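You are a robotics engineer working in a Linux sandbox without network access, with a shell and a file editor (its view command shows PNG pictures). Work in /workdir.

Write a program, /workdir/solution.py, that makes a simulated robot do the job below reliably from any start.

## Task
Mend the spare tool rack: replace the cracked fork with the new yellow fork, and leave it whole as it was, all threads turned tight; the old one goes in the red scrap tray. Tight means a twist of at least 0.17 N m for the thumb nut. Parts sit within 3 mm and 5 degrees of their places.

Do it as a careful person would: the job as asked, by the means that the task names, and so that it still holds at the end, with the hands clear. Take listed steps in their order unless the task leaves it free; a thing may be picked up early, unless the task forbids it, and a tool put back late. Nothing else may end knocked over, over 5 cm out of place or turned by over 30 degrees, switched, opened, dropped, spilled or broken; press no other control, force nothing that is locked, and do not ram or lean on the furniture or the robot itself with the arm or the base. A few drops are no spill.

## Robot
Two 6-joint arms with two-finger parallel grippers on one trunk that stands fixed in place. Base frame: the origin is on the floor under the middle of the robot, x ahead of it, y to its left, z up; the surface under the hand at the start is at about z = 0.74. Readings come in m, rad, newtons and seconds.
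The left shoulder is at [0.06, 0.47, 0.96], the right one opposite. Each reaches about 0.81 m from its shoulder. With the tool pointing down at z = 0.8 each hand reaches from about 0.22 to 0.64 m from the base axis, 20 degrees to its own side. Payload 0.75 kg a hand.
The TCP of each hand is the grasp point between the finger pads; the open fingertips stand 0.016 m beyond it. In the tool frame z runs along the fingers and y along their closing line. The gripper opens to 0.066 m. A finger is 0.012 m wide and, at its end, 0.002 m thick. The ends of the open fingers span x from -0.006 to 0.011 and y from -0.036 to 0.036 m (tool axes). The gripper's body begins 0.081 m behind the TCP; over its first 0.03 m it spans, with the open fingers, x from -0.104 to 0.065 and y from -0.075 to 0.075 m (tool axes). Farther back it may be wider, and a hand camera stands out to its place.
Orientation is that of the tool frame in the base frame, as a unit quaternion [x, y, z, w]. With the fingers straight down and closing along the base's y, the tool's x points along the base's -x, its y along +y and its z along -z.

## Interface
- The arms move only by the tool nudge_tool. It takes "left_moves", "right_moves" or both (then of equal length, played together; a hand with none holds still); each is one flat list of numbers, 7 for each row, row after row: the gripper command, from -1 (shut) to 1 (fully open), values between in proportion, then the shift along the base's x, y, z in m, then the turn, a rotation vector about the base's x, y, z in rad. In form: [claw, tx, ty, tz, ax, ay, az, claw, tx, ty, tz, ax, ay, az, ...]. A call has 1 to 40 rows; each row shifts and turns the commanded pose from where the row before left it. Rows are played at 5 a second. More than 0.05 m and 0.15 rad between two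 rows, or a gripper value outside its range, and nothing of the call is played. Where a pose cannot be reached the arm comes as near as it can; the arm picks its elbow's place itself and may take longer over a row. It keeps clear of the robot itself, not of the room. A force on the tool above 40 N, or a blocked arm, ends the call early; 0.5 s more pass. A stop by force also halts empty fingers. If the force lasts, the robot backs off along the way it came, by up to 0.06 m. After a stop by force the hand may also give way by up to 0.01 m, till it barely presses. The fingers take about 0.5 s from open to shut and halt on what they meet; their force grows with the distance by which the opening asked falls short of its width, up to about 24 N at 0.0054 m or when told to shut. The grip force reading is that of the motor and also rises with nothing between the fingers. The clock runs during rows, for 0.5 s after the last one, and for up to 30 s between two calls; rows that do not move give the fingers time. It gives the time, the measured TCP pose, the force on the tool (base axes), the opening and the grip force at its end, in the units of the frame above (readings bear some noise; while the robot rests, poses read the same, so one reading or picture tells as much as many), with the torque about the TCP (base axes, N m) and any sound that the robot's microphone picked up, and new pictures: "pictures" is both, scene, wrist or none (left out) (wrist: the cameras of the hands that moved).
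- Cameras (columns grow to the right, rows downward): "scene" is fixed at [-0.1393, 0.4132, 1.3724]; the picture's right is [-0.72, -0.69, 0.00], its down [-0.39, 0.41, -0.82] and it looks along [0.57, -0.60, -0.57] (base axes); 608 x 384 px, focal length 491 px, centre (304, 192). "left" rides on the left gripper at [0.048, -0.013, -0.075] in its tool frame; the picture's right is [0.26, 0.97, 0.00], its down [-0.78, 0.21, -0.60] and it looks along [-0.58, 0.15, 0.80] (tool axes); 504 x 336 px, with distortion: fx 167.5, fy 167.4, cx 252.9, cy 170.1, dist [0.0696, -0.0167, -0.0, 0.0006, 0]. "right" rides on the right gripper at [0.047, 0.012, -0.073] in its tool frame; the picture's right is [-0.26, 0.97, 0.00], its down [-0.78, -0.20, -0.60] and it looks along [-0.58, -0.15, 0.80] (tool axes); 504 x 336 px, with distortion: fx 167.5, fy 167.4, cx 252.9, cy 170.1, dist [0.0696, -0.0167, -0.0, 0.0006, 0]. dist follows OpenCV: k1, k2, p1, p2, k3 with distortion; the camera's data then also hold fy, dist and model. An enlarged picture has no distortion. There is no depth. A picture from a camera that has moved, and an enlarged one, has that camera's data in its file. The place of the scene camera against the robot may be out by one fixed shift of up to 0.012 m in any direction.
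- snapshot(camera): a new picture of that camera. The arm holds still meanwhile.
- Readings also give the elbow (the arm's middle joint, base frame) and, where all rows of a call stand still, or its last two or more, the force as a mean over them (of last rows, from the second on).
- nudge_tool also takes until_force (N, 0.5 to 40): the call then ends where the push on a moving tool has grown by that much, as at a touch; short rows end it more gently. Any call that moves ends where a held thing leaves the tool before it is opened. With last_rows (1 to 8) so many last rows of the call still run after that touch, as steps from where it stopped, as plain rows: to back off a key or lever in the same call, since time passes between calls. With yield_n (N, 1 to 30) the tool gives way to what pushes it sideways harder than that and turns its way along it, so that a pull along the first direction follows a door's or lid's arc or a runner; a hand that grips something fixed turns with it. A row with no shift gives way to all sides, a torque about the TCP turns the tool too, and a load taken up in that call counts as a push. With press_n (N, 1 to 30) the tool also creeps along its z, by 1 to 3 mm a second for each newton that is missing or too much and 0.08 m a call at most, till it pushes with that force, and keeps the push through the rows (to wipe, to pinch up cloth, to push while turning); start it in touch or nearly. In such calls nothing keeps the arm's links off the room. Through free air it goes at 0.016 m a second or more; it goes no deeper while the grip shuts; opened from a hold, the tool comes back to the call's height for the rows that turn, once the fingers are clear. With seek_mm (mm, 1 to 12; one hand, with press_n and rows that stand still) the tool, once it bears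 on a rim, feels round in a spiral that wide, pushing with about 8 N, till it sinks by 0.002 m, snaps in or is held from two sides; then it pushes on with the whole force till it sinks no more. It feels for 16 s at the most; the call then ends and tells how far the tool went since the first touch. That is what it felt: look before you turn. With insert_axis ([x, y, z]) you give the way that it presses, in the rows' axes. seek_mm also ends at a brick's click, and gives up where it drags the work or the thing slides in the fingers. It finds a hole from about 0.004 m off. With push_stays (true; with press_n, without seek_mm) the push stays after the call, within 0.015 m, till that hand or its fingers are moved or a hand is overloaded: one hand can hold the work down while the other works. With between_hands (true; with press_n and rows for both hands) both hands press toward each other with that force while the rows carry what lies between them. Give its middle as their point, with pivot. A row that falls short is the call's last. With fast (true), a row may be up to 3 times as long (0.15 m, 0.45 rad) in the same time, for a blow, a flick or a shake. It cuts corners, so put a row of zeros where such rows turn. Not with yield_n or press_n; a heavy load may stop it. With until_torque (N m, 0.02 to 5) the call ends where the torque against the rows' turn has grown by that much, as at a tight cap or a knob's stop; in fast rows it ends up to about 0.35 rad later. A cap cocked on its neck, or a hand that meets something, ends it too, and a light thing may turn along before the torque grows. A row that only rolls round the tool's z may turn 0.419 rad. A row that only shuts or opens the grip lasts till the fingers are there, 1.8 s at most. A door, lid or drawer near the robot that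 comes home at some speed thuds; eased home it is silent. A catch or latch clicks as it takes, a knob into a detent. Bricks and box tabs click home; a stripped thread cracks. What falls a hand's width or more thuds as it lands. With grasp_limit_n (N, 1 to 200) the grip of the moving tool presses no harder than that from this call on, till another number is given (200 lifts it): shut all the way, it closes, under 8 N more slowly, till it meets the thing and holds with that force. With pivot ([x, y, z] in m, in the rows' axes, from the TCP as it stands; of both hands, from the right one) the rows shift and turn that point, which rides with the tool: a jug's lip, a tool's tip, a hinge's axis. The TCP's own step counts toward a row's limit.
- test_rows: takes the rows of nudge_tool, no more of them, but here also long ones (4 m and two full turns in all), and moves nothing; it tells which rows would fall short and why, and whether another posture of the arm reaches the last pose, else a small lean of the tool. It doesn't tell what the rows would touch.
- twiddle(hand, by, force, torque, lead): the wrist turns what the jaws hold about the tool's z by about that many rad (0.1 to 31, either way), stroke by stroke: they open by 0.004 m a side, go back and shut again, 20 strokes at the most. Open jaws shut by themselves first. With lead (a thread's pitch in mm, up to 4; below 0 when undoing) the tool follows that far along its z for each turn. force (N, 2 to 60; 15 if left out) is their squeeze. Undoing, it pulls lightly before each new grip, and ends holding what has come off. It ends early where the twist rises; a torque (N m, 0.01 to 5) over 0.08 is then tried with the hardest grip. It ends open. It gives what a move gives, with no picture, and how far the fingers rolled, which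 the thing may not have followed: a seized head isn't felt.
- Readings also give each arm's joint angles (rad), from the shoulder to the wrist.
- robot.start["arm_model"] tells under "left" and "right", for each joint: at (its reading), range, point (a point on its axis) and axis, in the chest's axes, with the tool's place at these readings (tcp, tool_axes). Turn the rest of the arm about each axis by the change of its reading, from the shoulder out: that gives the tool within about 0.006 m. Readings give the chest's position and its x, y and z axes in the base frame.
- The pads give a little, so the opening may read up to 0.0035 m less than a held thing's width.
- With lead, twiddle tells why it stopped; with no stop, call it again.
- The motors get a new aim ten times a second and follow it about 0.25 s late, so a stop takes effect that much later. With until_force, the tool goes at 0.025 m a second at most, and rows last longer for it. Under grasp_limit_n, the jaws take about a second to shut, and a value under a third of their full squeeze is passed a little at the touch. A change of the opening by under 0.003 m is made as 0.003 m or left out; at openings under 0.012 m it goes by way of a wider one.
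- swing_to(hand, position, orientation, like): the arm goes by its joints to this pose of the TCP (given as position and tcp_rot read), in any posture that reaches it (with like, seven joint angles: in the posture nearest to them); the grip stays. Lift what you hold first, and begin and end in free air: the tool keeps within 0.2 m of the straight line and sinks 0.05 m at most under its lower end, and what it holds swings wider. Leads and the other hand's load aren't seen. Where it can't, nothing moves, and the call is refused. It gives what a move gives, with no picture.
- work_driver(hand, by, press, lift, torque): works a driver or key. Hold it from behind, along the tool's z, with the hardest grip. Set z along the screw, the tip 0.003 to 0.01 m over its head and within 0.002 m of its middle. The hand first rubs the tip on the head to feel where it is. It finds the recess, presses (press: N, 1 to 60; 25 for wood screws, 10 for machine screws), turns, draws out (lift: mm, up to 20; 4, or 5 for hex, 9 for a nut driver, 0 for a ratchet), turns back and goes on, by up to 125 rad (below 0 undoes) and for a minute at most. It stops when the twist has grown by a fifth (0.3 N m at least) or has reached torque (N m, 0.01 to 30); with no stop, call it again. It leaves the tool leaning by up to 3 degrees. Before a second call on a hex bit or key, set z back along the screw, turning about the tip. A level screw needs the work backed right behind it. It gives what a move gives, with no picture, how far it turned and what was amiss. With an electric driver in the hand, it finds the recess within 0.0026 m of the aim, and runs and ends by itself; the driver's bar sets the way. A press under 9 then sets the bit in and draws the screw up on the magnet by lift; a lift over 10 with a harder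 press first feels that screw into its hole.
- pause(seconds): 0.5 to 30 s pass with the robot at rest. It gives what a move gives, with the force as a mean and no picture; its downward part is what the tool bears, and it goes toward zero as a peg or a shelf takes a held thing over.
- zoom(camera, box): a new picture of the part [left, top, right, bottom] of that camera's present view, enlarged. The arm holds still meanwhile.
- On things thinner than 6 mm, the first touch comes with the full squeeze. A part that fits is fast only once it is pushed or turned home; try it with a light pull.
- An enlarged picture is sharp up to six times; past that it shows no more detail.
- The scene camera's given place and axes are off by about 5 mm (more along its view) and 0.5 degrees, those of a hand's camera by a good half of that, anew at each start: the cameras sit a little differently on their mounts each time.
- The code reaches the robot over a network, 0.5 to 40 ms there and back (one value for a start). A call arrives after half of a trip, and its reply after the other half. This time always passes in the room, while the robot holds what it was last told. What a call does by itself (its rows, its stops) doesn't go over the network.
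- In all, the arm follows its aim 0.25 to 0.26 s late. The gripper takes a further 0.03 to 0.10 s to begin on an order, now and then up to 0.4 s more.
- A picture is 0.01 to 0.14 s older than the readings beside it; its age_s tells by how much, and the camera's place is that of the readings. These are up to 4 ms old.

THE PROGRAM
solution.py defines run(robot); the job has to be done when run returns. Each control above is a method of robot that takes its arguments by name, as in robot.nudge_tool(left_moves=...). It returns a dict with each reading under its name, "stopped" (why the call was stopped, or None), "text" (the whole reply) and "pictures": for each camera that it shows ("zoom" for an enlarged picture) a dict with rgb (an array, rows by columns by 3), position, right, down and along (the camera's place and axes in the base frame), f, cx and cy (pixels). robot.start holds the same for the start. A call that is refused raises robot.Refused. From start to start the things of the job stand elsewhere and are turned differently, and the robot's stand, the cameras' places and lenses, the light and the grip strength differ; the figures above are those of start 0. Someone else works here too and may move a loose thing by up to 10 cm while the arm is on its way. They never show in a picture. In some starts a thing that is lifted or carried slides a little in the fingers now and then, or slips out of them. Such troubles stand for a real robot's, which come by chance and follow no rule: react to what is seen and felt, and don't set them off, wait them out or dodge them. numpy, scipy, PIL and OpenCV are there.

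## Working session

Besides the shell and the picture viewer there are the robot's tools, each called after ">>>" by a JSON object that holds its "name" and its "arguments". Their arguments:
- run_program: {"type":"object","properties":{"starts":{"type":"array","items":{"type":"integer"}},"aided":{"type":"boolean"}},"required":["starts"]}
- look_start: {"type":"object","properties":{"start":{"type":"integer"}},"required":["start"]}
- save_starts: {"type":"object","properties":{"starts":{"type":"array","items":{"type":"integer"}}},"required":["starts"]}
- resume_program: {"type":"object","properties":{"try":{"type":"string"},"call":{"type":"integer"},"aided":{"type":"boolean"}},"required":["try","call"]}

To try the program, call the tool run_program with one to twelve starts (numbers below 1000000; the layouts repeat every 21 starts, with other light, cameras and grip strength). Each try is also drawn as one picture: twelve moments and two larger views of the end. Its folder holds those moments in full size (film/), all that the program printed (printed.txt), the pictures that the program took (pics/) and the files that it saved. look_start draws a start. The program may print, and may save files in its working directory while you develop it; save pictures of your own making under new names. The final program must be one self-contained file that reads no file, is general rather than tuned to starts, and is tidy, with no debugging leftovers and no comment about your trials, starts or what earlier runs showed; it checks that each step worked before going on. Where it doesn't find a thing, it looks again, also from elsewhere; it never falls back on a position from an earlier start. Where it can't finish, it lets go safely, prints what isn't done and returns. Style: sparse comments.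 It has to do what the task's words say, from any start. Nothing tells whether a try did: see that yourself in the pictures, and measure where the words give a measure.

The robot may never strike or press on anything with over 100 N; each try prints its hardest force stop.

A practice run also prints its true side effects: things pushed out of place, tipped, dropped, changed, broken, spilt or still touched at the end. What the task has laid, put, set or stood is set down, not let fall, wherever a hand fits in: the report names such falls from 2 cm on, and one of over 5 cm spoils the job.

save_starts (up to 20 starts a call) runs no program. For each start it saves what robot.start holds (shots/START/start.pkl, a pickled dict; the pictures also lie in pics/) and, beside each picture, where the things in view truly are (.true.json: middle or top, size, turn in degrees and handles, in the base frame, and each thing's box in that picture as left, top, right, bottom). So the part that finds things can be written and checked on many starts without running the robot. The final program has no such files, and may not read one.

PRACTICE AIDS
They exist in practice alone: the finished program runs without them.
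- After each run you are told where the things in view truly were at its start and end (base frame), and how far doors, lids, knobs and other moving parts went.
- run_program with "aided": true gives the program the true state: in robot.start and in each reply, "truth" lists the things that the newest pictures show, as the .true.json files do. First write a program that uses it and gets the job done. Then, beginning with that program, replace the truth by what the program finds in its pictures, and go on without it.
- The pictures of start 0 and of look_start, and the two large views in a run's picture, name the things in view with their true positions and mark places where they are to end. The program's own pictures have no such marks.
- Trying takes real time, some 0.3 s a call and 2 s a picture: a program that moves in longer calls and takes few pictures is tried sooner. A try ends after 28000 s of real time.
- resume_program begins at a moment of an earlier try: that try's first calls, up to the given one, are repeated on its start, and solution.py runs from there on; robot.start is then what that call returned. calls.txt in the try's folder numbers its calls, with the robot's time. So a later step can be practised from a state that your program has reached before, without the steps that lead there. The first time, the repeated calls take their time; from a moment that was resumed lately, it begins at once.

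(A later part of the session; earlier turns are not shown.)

```bash
cd /workdir; cat src/world.py src/plan.py
```

```text
from collections import namedtuple
from find import *
from plan import *

TABLE_AREA = (-.27, .11, -.5, .37)


class Grasp(namedtuple('Grasp', 'hand T width')):
    """A hand, the pose of its fingertips on a part, and the part's width there."""

    @property
    def opening(self):
        return min(self.width + .012, OPEN)


class Part:
    def __init__(self, name, meshes, home=None, width=0., grip=(0, 0, 0), depth=0., turns=(0,)):
        self.name, self.meshes, self.home, self.width = name, meshes, home, width
        self.grip, self.depth, self.turns = shift(*grip), depth, turns
        self.height = max(m.verts[:, 2].max() for m in meshes)
        self.T, self.mounted, self.hold = home, home is not None, None

    @property
    def hand(self):
        return self.hold and self.hold.hand

    @property
    def pose(self):
        return self.hand.tip @ inv(self.hold.T) if self.hold else self.T

    def items(self, T=np.eye(4)):
        return [(m, T) for m in self.meshes]

    def grasp(self, hand, tilt, azimuth=0):
        return Grasp(hand, self.grip @ tool((0, 0, 0), azimuth, tilt) @ shift(z=self.depth), self.width)


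class World(Rig):
    """What is known of the rack and the loose parts, in the frame of the cracked fork's station."""

    def __init__(self, robot):
        super().__init__(robot)
        self.middle, self.orange = 0., {}
        self.old = Part('cracked fork', [OLD_FORK], shift(), .064, (-.005, 0, .0045))
        self.new = Part('new fork', [FORK], shift(), .064, (-.005, 0, .0045))
        self.strip = Part('clamp strip', [STRIP], shift(0, 0, FORK_H), .062, (0, 0, .0045), 0, (0, 180))
        self.nuts = [Part('thumb nut', [NUT], shift(0, y, FORK_H + STRIP_H), .022, (0, 0, .009), .002, range(0, 360, 15))
                     for y in (STUD_Y, -STUD_Y)]
        self.holder = Part('tool holder', HOLDER, shift(SEAT_X), .03, (0, 0, .021), .004)
        self.tray = Part('scrap tray', TRAY)
        self.new.T, self.new.mounted = None, False
        self.parts = [self.old, self.new, self.strip, *self.nuts, self.holder, self.tray]

    def items(self, wanted):
        """The rack's fixed meshes and those of the wanted parts, with their poses."""
        out = [(m, shift(0, self.middle)) for m in (RAIL, BASE, TABLE_TOP)] + [(STUD, shift(0, y)) for y in (STUD_Y, -STUD_Y)]
        for y in self.middle + np.array([-PITCH, 0, PITCH]):
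            out += station(y) if abs(y) > .01 else []
        return out + [item for p in self.parts if p.pose is not None and wanted(p) for item in p.items(p.pose)]

    def held(self, hand):
        return [item for p in self.parts if p.hand is hand for item in p.items(inv(p.hold.T))]

    def in_hand(self, hand):
        return next((p for p in self.parts if p.hand is hand), None)

    def other(self, hand):
        return self.hands[hand is self.hands[0]]

    def room(self, hand, *skip, alone=False):
        parts = self.items(lambda p: p.hand is not hand and p not in skip) + [(PLATFORM, hand.base)]
        parts += [(m, shift(0, self.middle) @ L) for m, L in KEEP_OUT]
        if not alone:
            other = self.other(hand)
            parts += [(m, other.tip) for m in BODY_BOXES + [JAWS]] + [(FOREARM_BOX, other.base @ other.frames(other.q)[2])]
        return Room(parts)

    def look(self, hand, least=.5):
        return hand.locate(self.items(lambda p: p.mounted), self.held(hand), least=least) > least

    def around(self, hand, part):
        """Everything but the part, as the hand's camera would see it."""
        hands = [hand] + [part.hand] * (part.hand is self.other(hand))
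        return self.items(lambda p: p is not part) + [(m, h.tip @ L) for h in hands for m, L in fingers(h.width)]

    def close_up(self, hand, items, margin):
        P = apply(inv(hand.tip @ hand.mount), points_of(items))
        uv = P[:, :2] / np.maximum(P[:, 2:], .02)
        pad = margin / max(P[:, 2].min(), .04)
        low, high = np.clip([uv.min(0) - pad, uv.max(0) + pad], (-1.3, -1.), (1.3, .8)) * 168 + (252, 169)
        half = np.clip(max((high - low) / (3, 2)), 50, 150) * np.array([1.5, 1])
        centre = np.clip((low + high) / 2, half, (504, 336) - half)
        return hand.look([int(v) for v in np.r_[centre - half, centre + half]])

    def measure(self, hand, part, spread, margin=.012, firm=False):
        """The part's pose by a close picture, and how well that fits; a farther pose has to fit clearly better."""
        views = [(self.close_up(hand, part.items(part.pose), margin), hand.tip @ hand.mount)]
        others = self.around(hand, part)
        pivot, best = part.hold.T if part.hold else part.grip, (None, -1)
        for scale, reaches in [(1e-6, (4,))] * firm + [(.05, (8, 4, 3)), (1, (30, 16, 8, 4, 3))]:
            found = fit(views, part.items(), part.pose, spread * scale, others, reaches, pivot)[:2]
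            best = found if found[1] > best[1] + .08 else best
        return best

    def travel(self, hand, T, width=None):
        for _ in range(3):
            load = points_of(self.held(hand))
            path = self.room(hand).route(hand, T, max(hand.width, width or 0), load)
            done = hand.follow(joint_path([hand.q] + path, .016) if len(load) else path)
            self.check_hold(hand)
            if done:
                if gap(hand.tip, T)[0] > .008:
                    hand.swing(path[-1] - hand.lag(path[-1], 0))
                if width is not None:
                    hand.grip(width)
                return
        raise Trouble(f'the {hand.name} arm is blocked')

    def check_hold(self, hand):
        for part in self.parts:
            if part.hand is hand and hand.width < .4 * part.hold.width:
                part.T, part.hold, hand.load = part.pose, None, 0.
                raise Lost(part)

    def withdraw(self, hand):
        self.travel(hand, hand.base @ stand_by(hand))

    def make_way(self, hand):
        other = self.other(hand)
        if not self.held(other) and gap(other.read, stand_by(other))[0] > .08:
            self.withdraw(other)

    def find_rack(self, hand):
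        forks = [(FORK, shift(0, k * PITCH)) for k in (-1, 0, 1)]
        side, other = -hand.sign, self.other(hand)
        if other.name in self.orange:
            poses = [inv(other.base) @ tool((x, self.middle + side * y, z), 15 * hand.sign, tilt)
                     for x, y, z, tilt in ((-.18, .05, .18, 30), (-.22, .1, .17, 40), (-.17, .12, .2, 20), (-.26, .03, .15, 50))]
        else:
            poses = [tool((x, side * y, z), 0, tilt) for x, y, z, tilt in
                     ((.29, .13, 1.06, 28), (.25, .25, 1.09, 20), (.3, 0, 1.06, 35), (.24, .13, 1.1, 15), (.3, .35, 1.08, 35))]
        calibrated = False
        for q in [hand.solve(T @ inv(TIP)) for T in poses]:
            if q[2] < LIMITS[2, 0]:
                continue
            hand.swing(q)
            calibrated = calibrated or hand.calibrate()
            if not calibrated:
                continue
            view, best = hand.look(FULL), (.55, None)
            C, jaws = hand.read @ TIP @ hand.mount, [(m, hand.read @ TIP @ L) for m, L in fingers(hand.width)]
            for score, T in candidates(view, C, forks, RAIL_Z, (.15, .75, -.5, .5), np.radians(np.arange(-72, 73, 4)), jaws):
                if score > .12:
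                    G, share, _ = fit([(view, C)], rack_parts(), T, spread_of(*[.02] * 3, *[.06] * 3), jaws, (24, 16, 10, 6, 3))
                    best = max(best, (share, G), key=lambda found: found[0])
            if best[1] is None:
                continue
            reds = np.array([redness(view, C, best[1] @ L) for _, L in forks])
            if np.isnan(reds).any() or reds.max() < np.median(reds) + .06:
                continue
            self.middle = (1 - reds.argmax()) * PITCH
            hand.base = inv(level(best[1], RAIL_Z) @ shift(0, -self.middle))
            if hand.locate(self.items(lambda p: p.mounted), view=view) > .55:
                self.orange[hand.name] = (reds.max() + np.median(reds)) / 2
                return
        raise Trouble(f'the {hand.name} camera does not find the rack with its cracked fork')

    def survey(self, hand, count):
        """Look at the rack from those postures in which the hand's pose is the least certain."""
        room = self.room(hand)
        poses = [tool((-.05, self.middle, 0), a * hand.sign, tilt) @ turn(z=roll) @ shift(z=-back)
                 for a in (-25, 15, 55) for tilt, back in ((12, .15), (35, .16), (58, .14)) for roll in (-1.2, 0, 1.2)]
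        poses = [T for T in poses if room.rate(hand, [T], OPEN) >= 1 and room.clearance(hand, hand.joints(T), OPEN) > .03]
        for _ in range(min(count, len(poses))):
            doubts = [hand.doubt(hand.solve(inv(hand.base) @ T @ inv(TIP)) - hand.x[6:12]) for T in poses]
            T = poses.pop(int(np.argmax(doubts)))
            if hand.joints(T) is not None:
                self.travel(hand, T)
                self.look(hand, .6)

    def spot(self, hand, part, view):
        """Look for a loose part on the table in a picture."""
        C, others = hand.tip @ hand.mount, self.around(hand, part)
        yaws = np.radians(np.arange(0, 360 / len(part.turns), 5)) if part not in self.nuts else [0.]
        hiding = [item for item in others if item[0] is not TABLE_TOP]
        for score, T in candidates(view, C, part.items(), TABLE_Z, TABLE_AREA, yaws, hiding):
            if score < .45:
                break
            G, share, _ = fit([(view, C)], part.items(), T, spread_of(.008, .008, .002, .01, .01, .08), others, (10, 6, 3))
            if part in (self.old, self.new) and (redness(view, C, G) > self.orange[hand.name]) != (part is self.old):
                continue
            if share > .6:
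                part.T = level(G, TABLE_Z)
                return True
        return False

    def look_for(self, hands, part, place):
        """Look for a part from above a place on the table."""
        rooms = {hand: self.room(hand, alone=not self.held(self.other(hand))) for hand in hands}
        for tilt, azimuth, hand in product((0, 10, 20, 30, 40), (0, 30, 60), hands):
            T = tool((*place, TABLE_Z), azimuth * hand.sign, tilt) @ shift(z=-.22 / np.cos(np.radians(tilt)))
            if rooms[hand].rate(hand, [T], OPEN) > .7:
                self.make_way(hand)
                self.travel(hand, T, None if self.held(hand) else OPEN)
                return self.spot(hand, part, hand.look(FULL))
        return False

    def search(self, hands, part):
        """Look over the table, at the last known place first, until a loose part is found."""
        near = np.array([-.17, self.middle]) if part.T is None else part.T[:2, 3]
        places, part.T = [np.clip(near, (-.19, -.42), (0, .3))], None
        for xs, y0 in (((-.17, -.04), -.36), ((-.22, -.1, .02), -.28)):
            grid = [(x, y + self.middle) for x in xs for y in np.arange(y0, .33, .16) if x < -.09 or abs(y) > .16]
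            places += sorted(grid, key=lambda p: np.linalg.norm(p - near))
        for place in places:
            if self.look_for(hands, part, place):
                if part is self.tray:
                    self.look_for(hands, part, part.T[:2, 3])
                return
        raise Trouble(f'the {part.name} is not to be seen')


class Lost(Trouble):
    def __init__(self, part):
        super().__init__(f'the {part.name} is not where it should be')
        self.part = part


def stand_by(hand):
    return tool((.26, -.36 * hand.sign, 1.07), 0, 10)


def level(T, z):
    return shift(*T[:2, 3], z) @ turn(z=np.arctan2(T[1, 0], T[0, 0]))
from itertools import product
from eye import *


def shell(mesh, step=.018):
    """Points on the surface of a mesh's bounding box."""
    low, high = mesh.verts.min(0), mesh.verts.max(0)
    P = np.stack(np.meshgrid(*[np.linspace(a, b, int((b - a) / step) + 2) for a, b in zip(low, high)]), -1).reshape(-1, 3)
    return P[((P == low) | (P == high)).any(1)]


def points_of(parts):
    return np.concatenate([np.zeros((0, 3))] + [apply(L, shell(m)) for m, L in parts])


BODY_BOXES = [box(*size, UNKNOWN) for size in ((-25, 31, -75, 75, -124, -97), (-115, -25, -24, 24, -166, -108),
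                                                (31, 62, -26, 26, -116, -86), (-35, 35, -35, 35, -250, -124))]
BODY = np.concatenate([shell(m, step) for m, step in zip(BODY_BOXES, (.016, .02, .012, .03))])
JAWS, FOREARM_BOX = box(-26, 25, -50, 50, -97, 0, UNKNOWN), box(-30, 330, -35, 35, -35, 35, UNKNOWN)
FINGER_POINTS = np.concatenate([shell(box(*size, UNKNOWN), step) for size, step in (
    ((-10, 7, 1, 9, -15.1, -15), .016), ((-16, 10, 3, 16, -30.1, -30), .016), ((-26, 25, 4, 27, -97, -54), .022))])
# The instruction board behind the rack and the neighbouring job to its right.
KEEP_OUT = [(box(0, 100, -220, 220, -130, 350, UNKNOWN), shift(.076) @ turn(y=.48)),
            (box(55, 200, -220, 220, -105, -40, UNKNOWN), np.eye(4)),
            (box(-250, 300, -900, -470, -105, 30, UNKNOWN), np.eye(4))]
PLATFORM = box(-300, 185, -800, 800, 0, 835, UNKNOWN)


class Room:
    """Obstacles as boxes, and an arm's distance from them."""

    def __init__(self, parts):
        low, high = (np.array([f(m.verts, axis=0) for m, _ in parts]) for f in (np.min, np.max))
        back = np.array([inv(L) for _, L in parts])
        self.axes = back[:, :3, :3].reshape(-1, 3).T.astype(np.float32)
        self.offset = (back[:, :3, 3] - (low + high) / 2).ravel().astype(np.float32)
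        self.half = ((high - low) / 2).ravel().astype(np.float32)

    def distance(self, P):
        d = (np.abs(P.astype(np.float32) @ self.axes + self.offset) - self.half).reshape(len(P), -1, 3)
        outside = np.maximum(d, 0)
        square = np.einsum('ijk,ijk->ij', outside, outside).min(1, initial=1)
        return np.sqrt(square) if square.all() else np.sqrt(square) + np.minimum(d.max(2).min(1), 0)

    def clearance(self, hand, q, width, extra=()):
        """Least distance of the hand, its forearm and extra points of the hand from the obstacles."""
        T, F = hand.tip_at(q), hand.frames(q)
        jaw = FINGER_POINTS + (0, width / 2, 0)
        P = apply(T, np.concatenate([jaw, jaw * (1, -1, 1), BODY, np.reshape(extra, (-1, 3))]))
        forearm = apply(T @ inv(F[5] @ shift(HAND) @ WRIST_TO_TOOL @ TIP), np.linspace(F[2][:3, 3], F[3][:3, 3], 8))
        d = self.distance(np.concatenate([P, forearm]))
        return min(2 * d[:2 * len(jaw)].min(), d[2 * len(jaw):-8].min(), d[-8:].min() - .04)

    def rate(self, hand, poses, width):
        """Above 0 if the hand can take all these poses; 1 if it does so with ease."""
        score = 1.
        for T in poses:
            q = hand.joints(T)
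            if q is None:
                return 0.
            score = min(score, (q[2] - LIMITS[2, 0]) / .2, (q - LIMITS[:, 0]).min() / .2, (LIMITS[:, 1] - q).min() / .2,
                        (self.clearance(hand, q, width) - .003) / .01)
            if score <= 0:
                return 0.
        return score

    def route(self, hand, T, width, extra=()):
        """Joint path to T that keeps clear, by way of higher poses nearer to the robot if need be."""
        start, goal = hand.tip, hand.path([T])[0]
        tips = np.array([(x, y * (width / 2 + .002), 0) for x in (-.005, .005) for y in (-1, 1)])
        extra = np.concatenate([tips, np.reshape(extra, (-1, 3))])
        ends = [(q, self.clearance(hand, q, width, extra) - .001) for q in (hand.q, goal)]
        need = lambda q: min(.015, *[room + .15 * np.linalg.norm((q - end) * LEVERS) for end, room in ends])
        lift = lambda A, x, z: hand.joints(shift(min(x - A[0, 3], 0), 0, max(z - A[2, 3], 0)) @ A)
        best = -.008, None
        for x, z in [(1, -1)] + [(x, z) for z in (-.06, -.02, .03, .08, .13, .18) for x in (1, -.16, -.21)]:
            legs = [[lift(A, 1, z), hand.joints(A @ shift(z=-.05))] + [lift(A, x, -1)] * (x < 0) for A in (start, T)]
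            for first, last in product(*legs):
                path = joint_path([q for q in (hand.q, first, lift(start, x, z), lift(T, x, z), last, goal) if q is not None])
                spare = 1.
                for q in path:
                    spare = min(spare, self.clearance(hand, q, width, extra) - need(q))
                    if spare <= best[0]:
                        break
                if spare >= 0:
                    return path
                best = max(best, (spare, path), key=lambda pair: pair[0])
        if best[1] is None:
            raise Trouble('there is no free way')
        return best[1]


def joint_path(stops, step=.025):
    path = []
    for a, b in zip(stops, stops[1:]):
        length = max(np.linalg.norm((b - a) * LEVERS), abs(b - a).max() * step / .12)
        if length > 1e-4:
            path += list(np.linspace(a, b, int(length / step) + 2)[1:])
    return path or stops[-1:]
```

```bash
cd /workdir; cat src/arm.py src/eye.py src/model.py src/find.py
```

```text
import numpy as np
from scipy.spatial.transform import Rotation as Rot
from vis import *

UPPER, FOREARM, HAND = np.array([.06, 0, .3]), .3, .1997
LIMITS = np.array([[-3.0, 3.0], [-1.75, 1.17], [.5, 3.0], [-2.9, 2.9], [.15, 2.12], [-3.0, 3.0]])
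STIFFNESS = np.array([43, 265, 227, 78, 37, 10.4])
LEVERS = np.array([.55, .55, .4, .2, .2, .05])
WRIST_TO_TOOL = turn(y=np.pi / 2)
OPEN = .066


class Trouble(Exception):
    pass


def between(A, B, t):
    v = Rot.from_matrix(B[:3, :3] @ A[:3, :3].T).as_rotvec()
    return pose(turn(*t * v)[:3, :3] @ A[:3, :3], A[:3, 3] + t * (B[:3, 3] - A[:3, 3]))


def gap(A, B):
    d = untwist(inv(A) @ B)
    return np.linalg.norm(d[:3]), np.linalg.norm(d[3:])


class Chain:
    def __init__(self, name):
        self.name, self.sign = name, -1 if name == 'left' else 1
        self.shoulder = np.array([.06, -.47 * self.sign, .96])

    def frames(self, q):
        s = self.sign
        steps = [turn(y=q[1]), shift(*UPPER) @ turn(y=q[2] - np.pi / 2), shift(FOREARM) @ turn(x=s * q[3]),
                 turn(y=q[4]), turn(x=s * q[5])]
        out = [pose(None, self.shoulder) @ turn(z=s * q[0])]
        for step in steps:
            out.append(out[-1] @ step)
        return out

    def fk(self, q):
        return self.frames(q)[-1] @ shift(HAND) @ WRIST_TO_TOOL

    def torques(self, q, force, reach=HAND):
        """Joint torques of a force (base axes) that acts this far from the wrist."""
        F, s = self.frames(q), self.sign
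        axes = [s * F[0][:3, 2], F[1][:3, 1], F[2][:3, 1], s * F[3][:3, 0], F[4][:3, 1], s * F[5][:3, 0]]
        return (np.cross(apply(F[5], (reach, 0, 0)) - np.array(F)[:, :3, 3], force) * axes).sum(1)

    def solve(self, T):
        v = T[:3, 3] - HAND * T[:3, 2] - self.shoulder
        upper, offset = np.linalg.norm(UPPER), np.arctan2(UPPER[0], UPPER[2])
        bend = np.arccos(np.clip((v @ v - upper ** 2 - FOREARM ** 2) / (2 * upper * FOREARM), -1, 1))
        rise = np.arctan2(v[2], np.hypot(*v[:2])) \
            + np.arctan2(FOREARM * np.sin(bend), upper + FOREARM * np.cos(bend))
        waist, lean, elbow = np.arctan2(v[1], v[0]), np.pi / 2 - rise - offset, bend + offset
        A = (inv(turn(z=waist) @ turn(y=lean + elbow - np.pi / 2)) @ T @ inv(WRIST_TO_TOOL))[:3, :3]
        return np.array([self.sign * waist, lean, elbow, self.sign * np.arctan2(A[1, 0], -A[2, 0]),
                         np.arccos(np.clip(A[0, 0], -1, 1)), self.sign * np.arctan2(A[0, 1], A[0, 2])])


class Arm(Chain):
    """Steers an arm by its joints, making up for their sag and friction."""

    def __init__(self, rig, name):
        super().__init__(name)
        self.rig, self.claw, self.load = rig, 1., 0.
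        self.trim = np.zeros((2, 6))
        self.note(rig.robot.start)
        self.cmd = self.q.copy()

    def note(self, reply):
        get = lambda key: reply[f'{self.name}_{key}']
        self.read = pose(Rot.from_quat(get('tcp_rot')).as_matrix(), get('position'))
        self.q, self.width, self.force = self.solve(self.read), get('width'), np.array(get('ft_force'))
        self.torque = np.array(get('torque'))

    def lag(self, q, way):
        """How far each joint stays beyond its command when it goes up (1), down (-1) or stands (0)."""
        lever = self.torques(q, (0, 0, -1), .1)
        middle = MM * (np.array([0, -2, 7, 0, 0, 0]) + np.array([0, 53, 0, 60, 30, 0]) * lever)
        half = MM * (np.array([2.3, 5, 9, 4, 5.5, 4.5]) + np.array([0, 30, 0, 0, 0, 0]) * abs(lever))
        weight = self.torques(q, (0, 0, -self.load)) / STIFFNESS
        return middle + weight - way * half + (1 + way) / 2 * self.trim[0] + (1 - way) / 2 * self.trim[1]

    def swing(self, q):
        T = self.fk(q)
        self.rig.call('swing_to', hand=self.name, position=T[:3, 3].tolist(), like=np.insert(q, 2, 0).tolist(),
                      orientation=Rot.from_matrix(T[:3, :3]).as_quat().tolist())
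        self.cmd = q.copy()

    def play(self, steps, **options):
        """Play (joint command, opening) steps; False if the robot stopped early."""
        rows, last = [], self.fk(self.cmd)
        for q, width in steps:
            T = self.fk(q)
            d, a = T[:3, 3] - last[:3, 3], Rot.from_matrix(T[:3, :3] @ last[:3, :3].T).as_rotvec()
            n = int(max(np.linalg.norm(d) / .048, np.linalg.norm(a) / .145)) + 1
            self.claw = self.claw if width is None else float(np.clip(2 * width / OPEN - 1, -1, 1))
            rows += [([self.claw, *np.round(d / n, 7), *np.round(a / n, 7)], q)] * n
            last = T
        for k in range(0, len(rows), 40):
            flat = [float(x) for row, _ in rows[k:k + 40] for x in row]
            reply = self.rig.call('nudge_tool', **{self.name + '_moves': flat}, pictures='none', **options)
            self.cmd = rows[k:k + 40][-1][1].copy()
            if reply['stopped']:
                print(f'{self.name} hand: {reply["stopped"]}')
                self.swing(self.q - self.lag(self.q, 0))
                return False
        return True

    def steps(self, path, force=(0, 0, 0), slack=.0003):
        """Commands that take the joints along a path, and the way each joint last went."""
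        out, q, way = [], self.q, np.zeros(6)
        for k, aim in enumerate(path):
            ahead = path[min(k + 2, len(path) - 1)] - q
            new = np.where((abs(ahead) * LEVERS > slack) | (way * ahead > 0), np.sign(ahead), 0)
            push = self.torques(aim, force) / STIFFNESS
            if k == 0:
                out.append((q - self.lag(q, new) + push, None))
            way, q = new, np.where(new * (aim - q) > 0, aim, q)
            out.append((q - self.lag(q, way) + push, None))
        return out, way

    def follow(self, path, rest=2, learn=0., force=(0, 0, 0), slack=.0003, width=None, **options):
        steps, way = self.steps(path, force, slack)
        first = [] if width is None else [(self.cmd, width)]
        done = self.play(first + steps + steps[-1:] * rest, **options)
        if done:
            miss = np.clip(self.q - path[-1], -.01, .01)
            self.trim = np.clip(self.trim + learn * miss * [way > 0, way < 0], -.018, .018)
        return done

    def grip(self, width, **options):
        self.play([(self.cmd, width)], **options)
        return self.width

    def relax(self):
        self.play([(self.q - self.lag(self.q, 0), None)])
from arm import *
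from model import *

FULL, WIDE, TIPS = (20, 0, 484, 309), (60, 10, 444, 266), (170, 90, 340, 203)
TIP = shift(.003, 0, .016)
# What the motors' readings may be off by: the rack's pose, the joints' zeros, their give, and a local rest.
DOUBT = np.array([.02, .02, .006, .005, .005, .06] + [.03] * 6 + [.01, .05, .03, .03] + [.0006] * 3 + [.002] * 3)


def tool(p, azimuth=0, tilt=0):
    """Pose of the fingertips at p, the hand leaning by tilt toward -x turned by azimuth (degrees)."""
    return pose(None, p) @ turn(z=np.radians(azimuth)) @ turn(y=np.pi - np.radians(tilt))


class Hand(Arm):
    """An arm that learns from its camera where its fingertips truly are in the rack's frame."""

    def __init__(self, rig, name):
        super().__init__(rig, name)
        self.camera = inv(self.read) @ View(rig.robot.start['pictures'][name]).T
        self.mount, self.base = inv(TIP) @ self.camera, np.eye(4)
        self.x, self.P, self.seen_at = np.zeros(len(DOUBT)), np.diag(DOUBT ** 2), self.q

    def tip_at(self, q, x=None):
        x = self.x if x is None else x
        give = np.r_[0, x[12:16], 0] * self.torques(q, (0, 0, -1), .1)
        return twist(x[:6]) @ self.base @ self.fk(q + x[6:12] + give) @ TIP @ twist(x[16:] * self.nearness(q))

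    def nearness(self, q):
        return np.exp(-np.sum(np.square(q - self.seen_at)) / .3)

    @property
    def tip(self):
        return self.tip_at(self.q)

    def joints(self, T):
        """The joint readings that put the fingertips at T, or None."""
        aim = inv(twist(self.x[:6]) @ self.base)
        exact = self.solve(aim @ T @ inv(TIP))
        if exact[2] < LIMITS[2, 0] - .05:
            return None
        q = exact - self.x[6:12]
        for _ in range(2):
            q = q + exact - self.solve(aim @ self.tip_at(q) @ inv(TIP))
        return q if (q > LIMITS[:, 0]).all() and (q < LIMITS[:, 1]).all() else None

    def path(self, poses):
        out = [self.joints(T) for T in poses]
        if any(q is None for q in out):
            raise Trouble('a pose is out of reach')
        return out

    def line(self, T, step=.02, start=None):
        start = self.tip if start is None else start
        d, a = gap(start, T)
        n = int(max(d / step, a / (6 * step))) + 1
        return [between(start, T, (k + 1) / n) for k in range(n)]

    def move(self, T, step=.02, **options):
        return self.follow(self.path(self.line(T, step)), **options)

    def settle(self, T, tolerance=.0008, point=(0, 0, 0), tries=6):
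        """Move to T in free air until a point of the hand is within the tolerance."""
        miss = lambda: np.linalg.norm(apply(self.tip, point) - apply(T, point))
        for _ in range(tries):
            if miss() < tolerance and gap(self.tip, T)[1] < .012:
                break
            self.move(T, .006 if miss() < .03 else .02, learn=.35 if miss() < .03 else 0, slack=tolerance / 2)
        return miss()

    def sink(self, T, tolerance=.0007):
        """Come down onto T in free air, so that the joints can go on downward without turning back."""
        for _ in range(4):
            self.move(raised(T, .005), .004, learn=.2)
            self.move(T, .003, learn=.4)
            if np.linalg.norm((self.tip - T)[:3, 3] * (1, 1, .3)) < tolerance:
                break

    def look(self, box=WIDE):
        view = View(self.rig.robot.zoom(camera=self.name, box=list(box))['pictures']['zoom'])
        self.read = view.T @ inv(self.camera)
        self.q = self.solve(self.read)
        return view

    def calibrate(self):
        view, parts = self.look(TIPS), fingers(self.width)
        along = self.mount[:3, 2]
        for seed in (0, .006, -.006, .012, -.012):
            K, share, _ = fit([(view, self.mount)], parts, pose(None, seed * along), spread_of(*[.005] * 3, *[.003] * 3),
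                              reaches=(36, 24, 12, 6, 3, 3), pivot=self.mount)
            if share > .8:
                self.mount = inv(K) @ self.mount
                return True
        return False

    def jacobian(self, q):
        back = inv(self.tip_at(q))
        return np.array([untwist(back @ self.tip_at(q, self.x + 1e-5 * e)) / 1e-5 for e in np.eye(len(DOUBT))]).T

    def doubt(self, q):
        J = self.jacobian(q)
        return np.sqrt(np.diag(J @ self.P @ J.T) @ [1, 1, 1, .01, .01, .01])

    def locate(self, parts, held=(), view=None, least=.55):
        """Correct the hand's own pose by a picture of the rack; returns how well the picture fitted."""
        self.view = view = view or self.look()
        keep = np.r_[np.ones(16), np.full(6, .9 * self.nearness(self.q))]
        self.x, self.P = self.x * keep, self.P * np.outer(keep, keep) + np.diag((1 - keep ** 2) * DOUBT ** 2)
        self.seen_at = self.q
        T, J = self.tip, self.jacobian(self.q)
        S = J @ self.P @ J.T
        others = [(m, T @ L) for m, L in fingers(self.width) + list(held)]
        for reaches in [(10, 5, 3)] * int(self.doubt(self.q) < .003) + [(30, 20, 12, 6, 3), (50, 36, 24, 16, 10, 6, 3)]:
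            G, share, left = fit([(view, T @ self.mount)], parts, np.eye(4), S, others, reaches, T)
            if share > least:
                gain = self.P @ J.T @ np.linalg.inv(S)
                self.x = self.x + gain @ untwist(inv(T) @ inv(G) @ T)
                self.P = self.P - gain @ (S - left) @ gain.T
                break
        return share


class Rig:
    def __init__(self, robot):
        self.robot = robot
        self.hands = [Hand(self, name) for name in ('left', 'right')]

    def call(self, control, **arguments):
        self.reply = getattr(self.robot, control)(**arguments)
        for hand in self.hands:
            hand.note(self.reply)
        return self.reply
from vis import *

# Rack frame: origin between the studs of the middle fork on the rail's top, x to the back, z up.
PITCH, STUD_Y, SEAT_X, TABLE_Z, RAIL_Z = .1085, .022, -.057, -.105, .845
FORK_H, STRIP_H, FLAT, KNOB_Z = .009, .008, .0215, .0776


def fork_mesh(look):
    arc = [(-57 + 19 * np.cos(a), 19 * np.sin(a)) for a in np.linspace(np.pi / 2, .39, 6)]
    half = [(25, 32), (-62, 31.9), (-80, 31.4), (-98, 30.3), (-99.7, 28.5), (-99.7, 24), (-98, 22.3),
            (-74.5, 16.1), (-62, 18.9)] + arc + [(-28, 6.1)]
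    return prism(half + [(x, -y) for x, y in half[::-1]], 0, 9, look)


FORK, OLD_FORK = fork_mesh(YELLOW), fork_mesh(ORANGE)
STRIP = box(-9, 9, -31, 31, 0, 8, DARK, .7)
NUT = lathe([(7, 0), (7, 4), (11, 4.01), (11, 14)], BRASS, .7)
STUD = lathe([(3, 0), (3, 26.5), (2, 28)], STEEL, 0, 10)
RAIL = box(-33, 25, -154, 154, -99, 0, WHITE, .3)
BASE = box(-37.5, 32, -179, 179, -105, -99, DARK, .3)
HOLDER = [lathe([(15.4, 12), (8.6, 60)], STEEL, .3),
          lathe([(23, 9), (23, 12)], STEEL, .3),
          lathe([(18, -2), (18, 9)], STEEL, 0),
          lathe([(23, -5), (23, -2)], STEEL, 0),
          lathe([(12, -15), (12, -5)], STEEL, 0),
          lathe([(8, 60.5), (7.8, 64.6), (4, 64.61), (4, 74.5), (5.7, 76), (5.7, 79.3), (4, 81.6)], DARK, .5, 12),
          lathe([(17, -42), (17, -20)], DARK, .3),
          lathe([(5, -75), (5, -42)], BRASS, 0, 8)]
TABLE_TOP = box(-250, 60, -700, 350, -200, -105, TABLE, 0)
TRAY = [box(-79, 79, -61, 61, 0, 2, RED), box(-79, -75, -61, 61, 0, 25, RED), box(75, 79, -61, 61, 0, 25, RED),
        box(-79, 79, -61, -57, 0, 25, RED), box(-79, 79, 57, 61, 0, 25, RED)]


def station(y, fork=FORK, strip=True, nuts=(-1, 1), holder=True):
    parts = [(STUD, shift(0, y + s * STUD_Y)) for s in (-1, 1) if s not in nuts]
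    parts += [(NUT, shift(0, y + s * STUD_Y, FORK_H + STRIP_H)) for s in nuts]
    parts += [(fork, shift(0, y))] if fork else []
    parts += [(STRIP, shift(0, y, FORK_H))] if strip else []
    return parts + ([(m, shift(SEAT_X, y)) for m in HOLDER] if holder else [])


def rack_parts(**middle):
    return station(0, **middle) + station(PITCH) + station(-PITCH) + [(m, np.eye(4)) for m in (RAIL, BASE, TABLE_TOP)]


def finger_meshes(s):
    flip = lambda ring: [(x, s * y, z) for x, y, z in ring[::s]]
    tip = loft([flip([(-13.1, 3, -14), (13.4, 3, -14), (13.4, 15.9, -14), (-6, 14, -14)]),
                flip([(-2.1, 0, 15.9), (7.7, 0, 16), (7.7, 1.95, 16), (-2.1, 1.95, 15.9)])], FINGER)
    neck = [(-12.5, 3.3, -13), (13, 3.3, -13), (13, 15, -13), (-25, 6, -50), (17, 6, -38), (17, 27, -38), (-20, 25, -50)]
    root = [(-22, 6, -50), (-22, 26, -50)] + [(x, y, z) for x, z in ((18, -35), (28, -42), (28, -52), (20, -82), (-16, -82))
                                              for y in (4, 27)]
    return [tip] + [hull(flip(part), FINGER, 0) for part in (neck, root)]


FINGERS = {s: finger_meshes(s) for s in (-1, 1)}


def fingers(width):
    return [(m, shift(-.003, s * width / 2, -.016)) for s in (-1, 1) for m in FINGERS[s]]
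from model import *

CELL, UNSEEN = .0025, .3


def likeness(view, look, hidden):
    """How much each pixel looks like the material rather than like the table, from 0 to 1."""
    if look == RED:
        like = (view.red - .55) / .2
    elif look == DARK:
        table = ~hidden & (view.yellow > .2) & (view.yellow < .7)
        level = np.median(view.bright[table]) if table.any() else 0
        like = np.minimum((level - view.bright - .15) / .3, (.45 - view.yellow) / .15)
    else:
        like = np.minimum((view.yellow - .5) / .2, (1. - view.red) / .2)
    return np.where(hidden, UNSEEN, np.clip(like, 0, 1)).astype(np.float32)


def stencil(parts, yaw):
    """Kernel that weighs the parts, seen from above, against a band around them."""
    size = int(max(np.linalg.norm(apply(L, m.verts)[:, :2], axis=1).max() for m, L in parts) / CELL) + 6
    inner = np.zeros((2 * size + 1,) * 2, np.uint8)
    for mesh, L in parts:
        P = apply(turn(z=yaw) @ L, mesh.verts)[:, :2] / CELL + size
        for face in mesh.faces:
            cv2.fillPoly(inner, [np.round(P[face] * 16).astype(np.int32)], 1, shift=4)
    band = cv2.dilate(inner, np.ones((9, 9), np.uint8)) - inner
    inner = cv2.erode(inner, np.ones((2, 2), np.uint8))
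    return (inner / inner.sum() - band / band.sum()).astype(np.float32)


def candidates(view, C, parts, z, area, yaws, others=()):
    """Scores and poses, best first, at which level parts with their base at height z match the picture."""
    index, _ = render(view, [(m, inv(C) @ L) for m, L in others])
    hidden = cv2.dilate((index >= 0).astype(np.uint8), np.ones((7, 7), np.uint8)) > 0
    xs, ys = np.arange(*area[:2], CELL), np.arange(*area[2:], CELL)
    height = z + .6 * max(m.verts[:, 2].max() for m, _ in parts)
    P = apply(inv(C), np.stack([*np.meshgrid(xs, ys), np.full((len(ys), len(xs)), height)], -1))
    uv = np.clip(view.project(P), -10, 2000).astype(np.float32)
    plan = cv2.remap(likeness(view, parts[0][0].look, hidden), uv[..., 0], uv[..., 1], cv2.INTER_LINEAR,
                     borderValue=UNSEEN)
    scores = np.array([cv2.filter2D(plan, -1, stencil(parts, yaw), borderType=cv2.BORDER_CONSTANT) for yaw in yaws])
    best, out = scores.max(0), []
    for _ in range(3):
        j, i = np.unravel_index(best.argmax(), best.shape)
        out.append((best[j, i], shift(xs[i], ys[j], z) @ turn(z=yaws[scores[:, j, i].argmax()])))
        best[max(j - 8, 0):j + 9, max(i - 8, 0):i + 9] = -1
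    return out


def redness(view, C, T):
    """Median redness of the plate of a fork at T."""
    spots = np.array([(x, y, FORK_H) for x in (-.034, -.028, -.022, -.016) for y in (-.026, -.019, -.012, .012, .019, .026)])
    uv = view.project(apply(inv(C) @ T, spots))
    red, yellow = (map_coordinates(im, uv.T[::-1], order=1, mode='constant') for im in (view.red, view.yellow))
    return np.median(red[yellow > .6]) if (yellow > .6).sum() > 3 else np.nan
```

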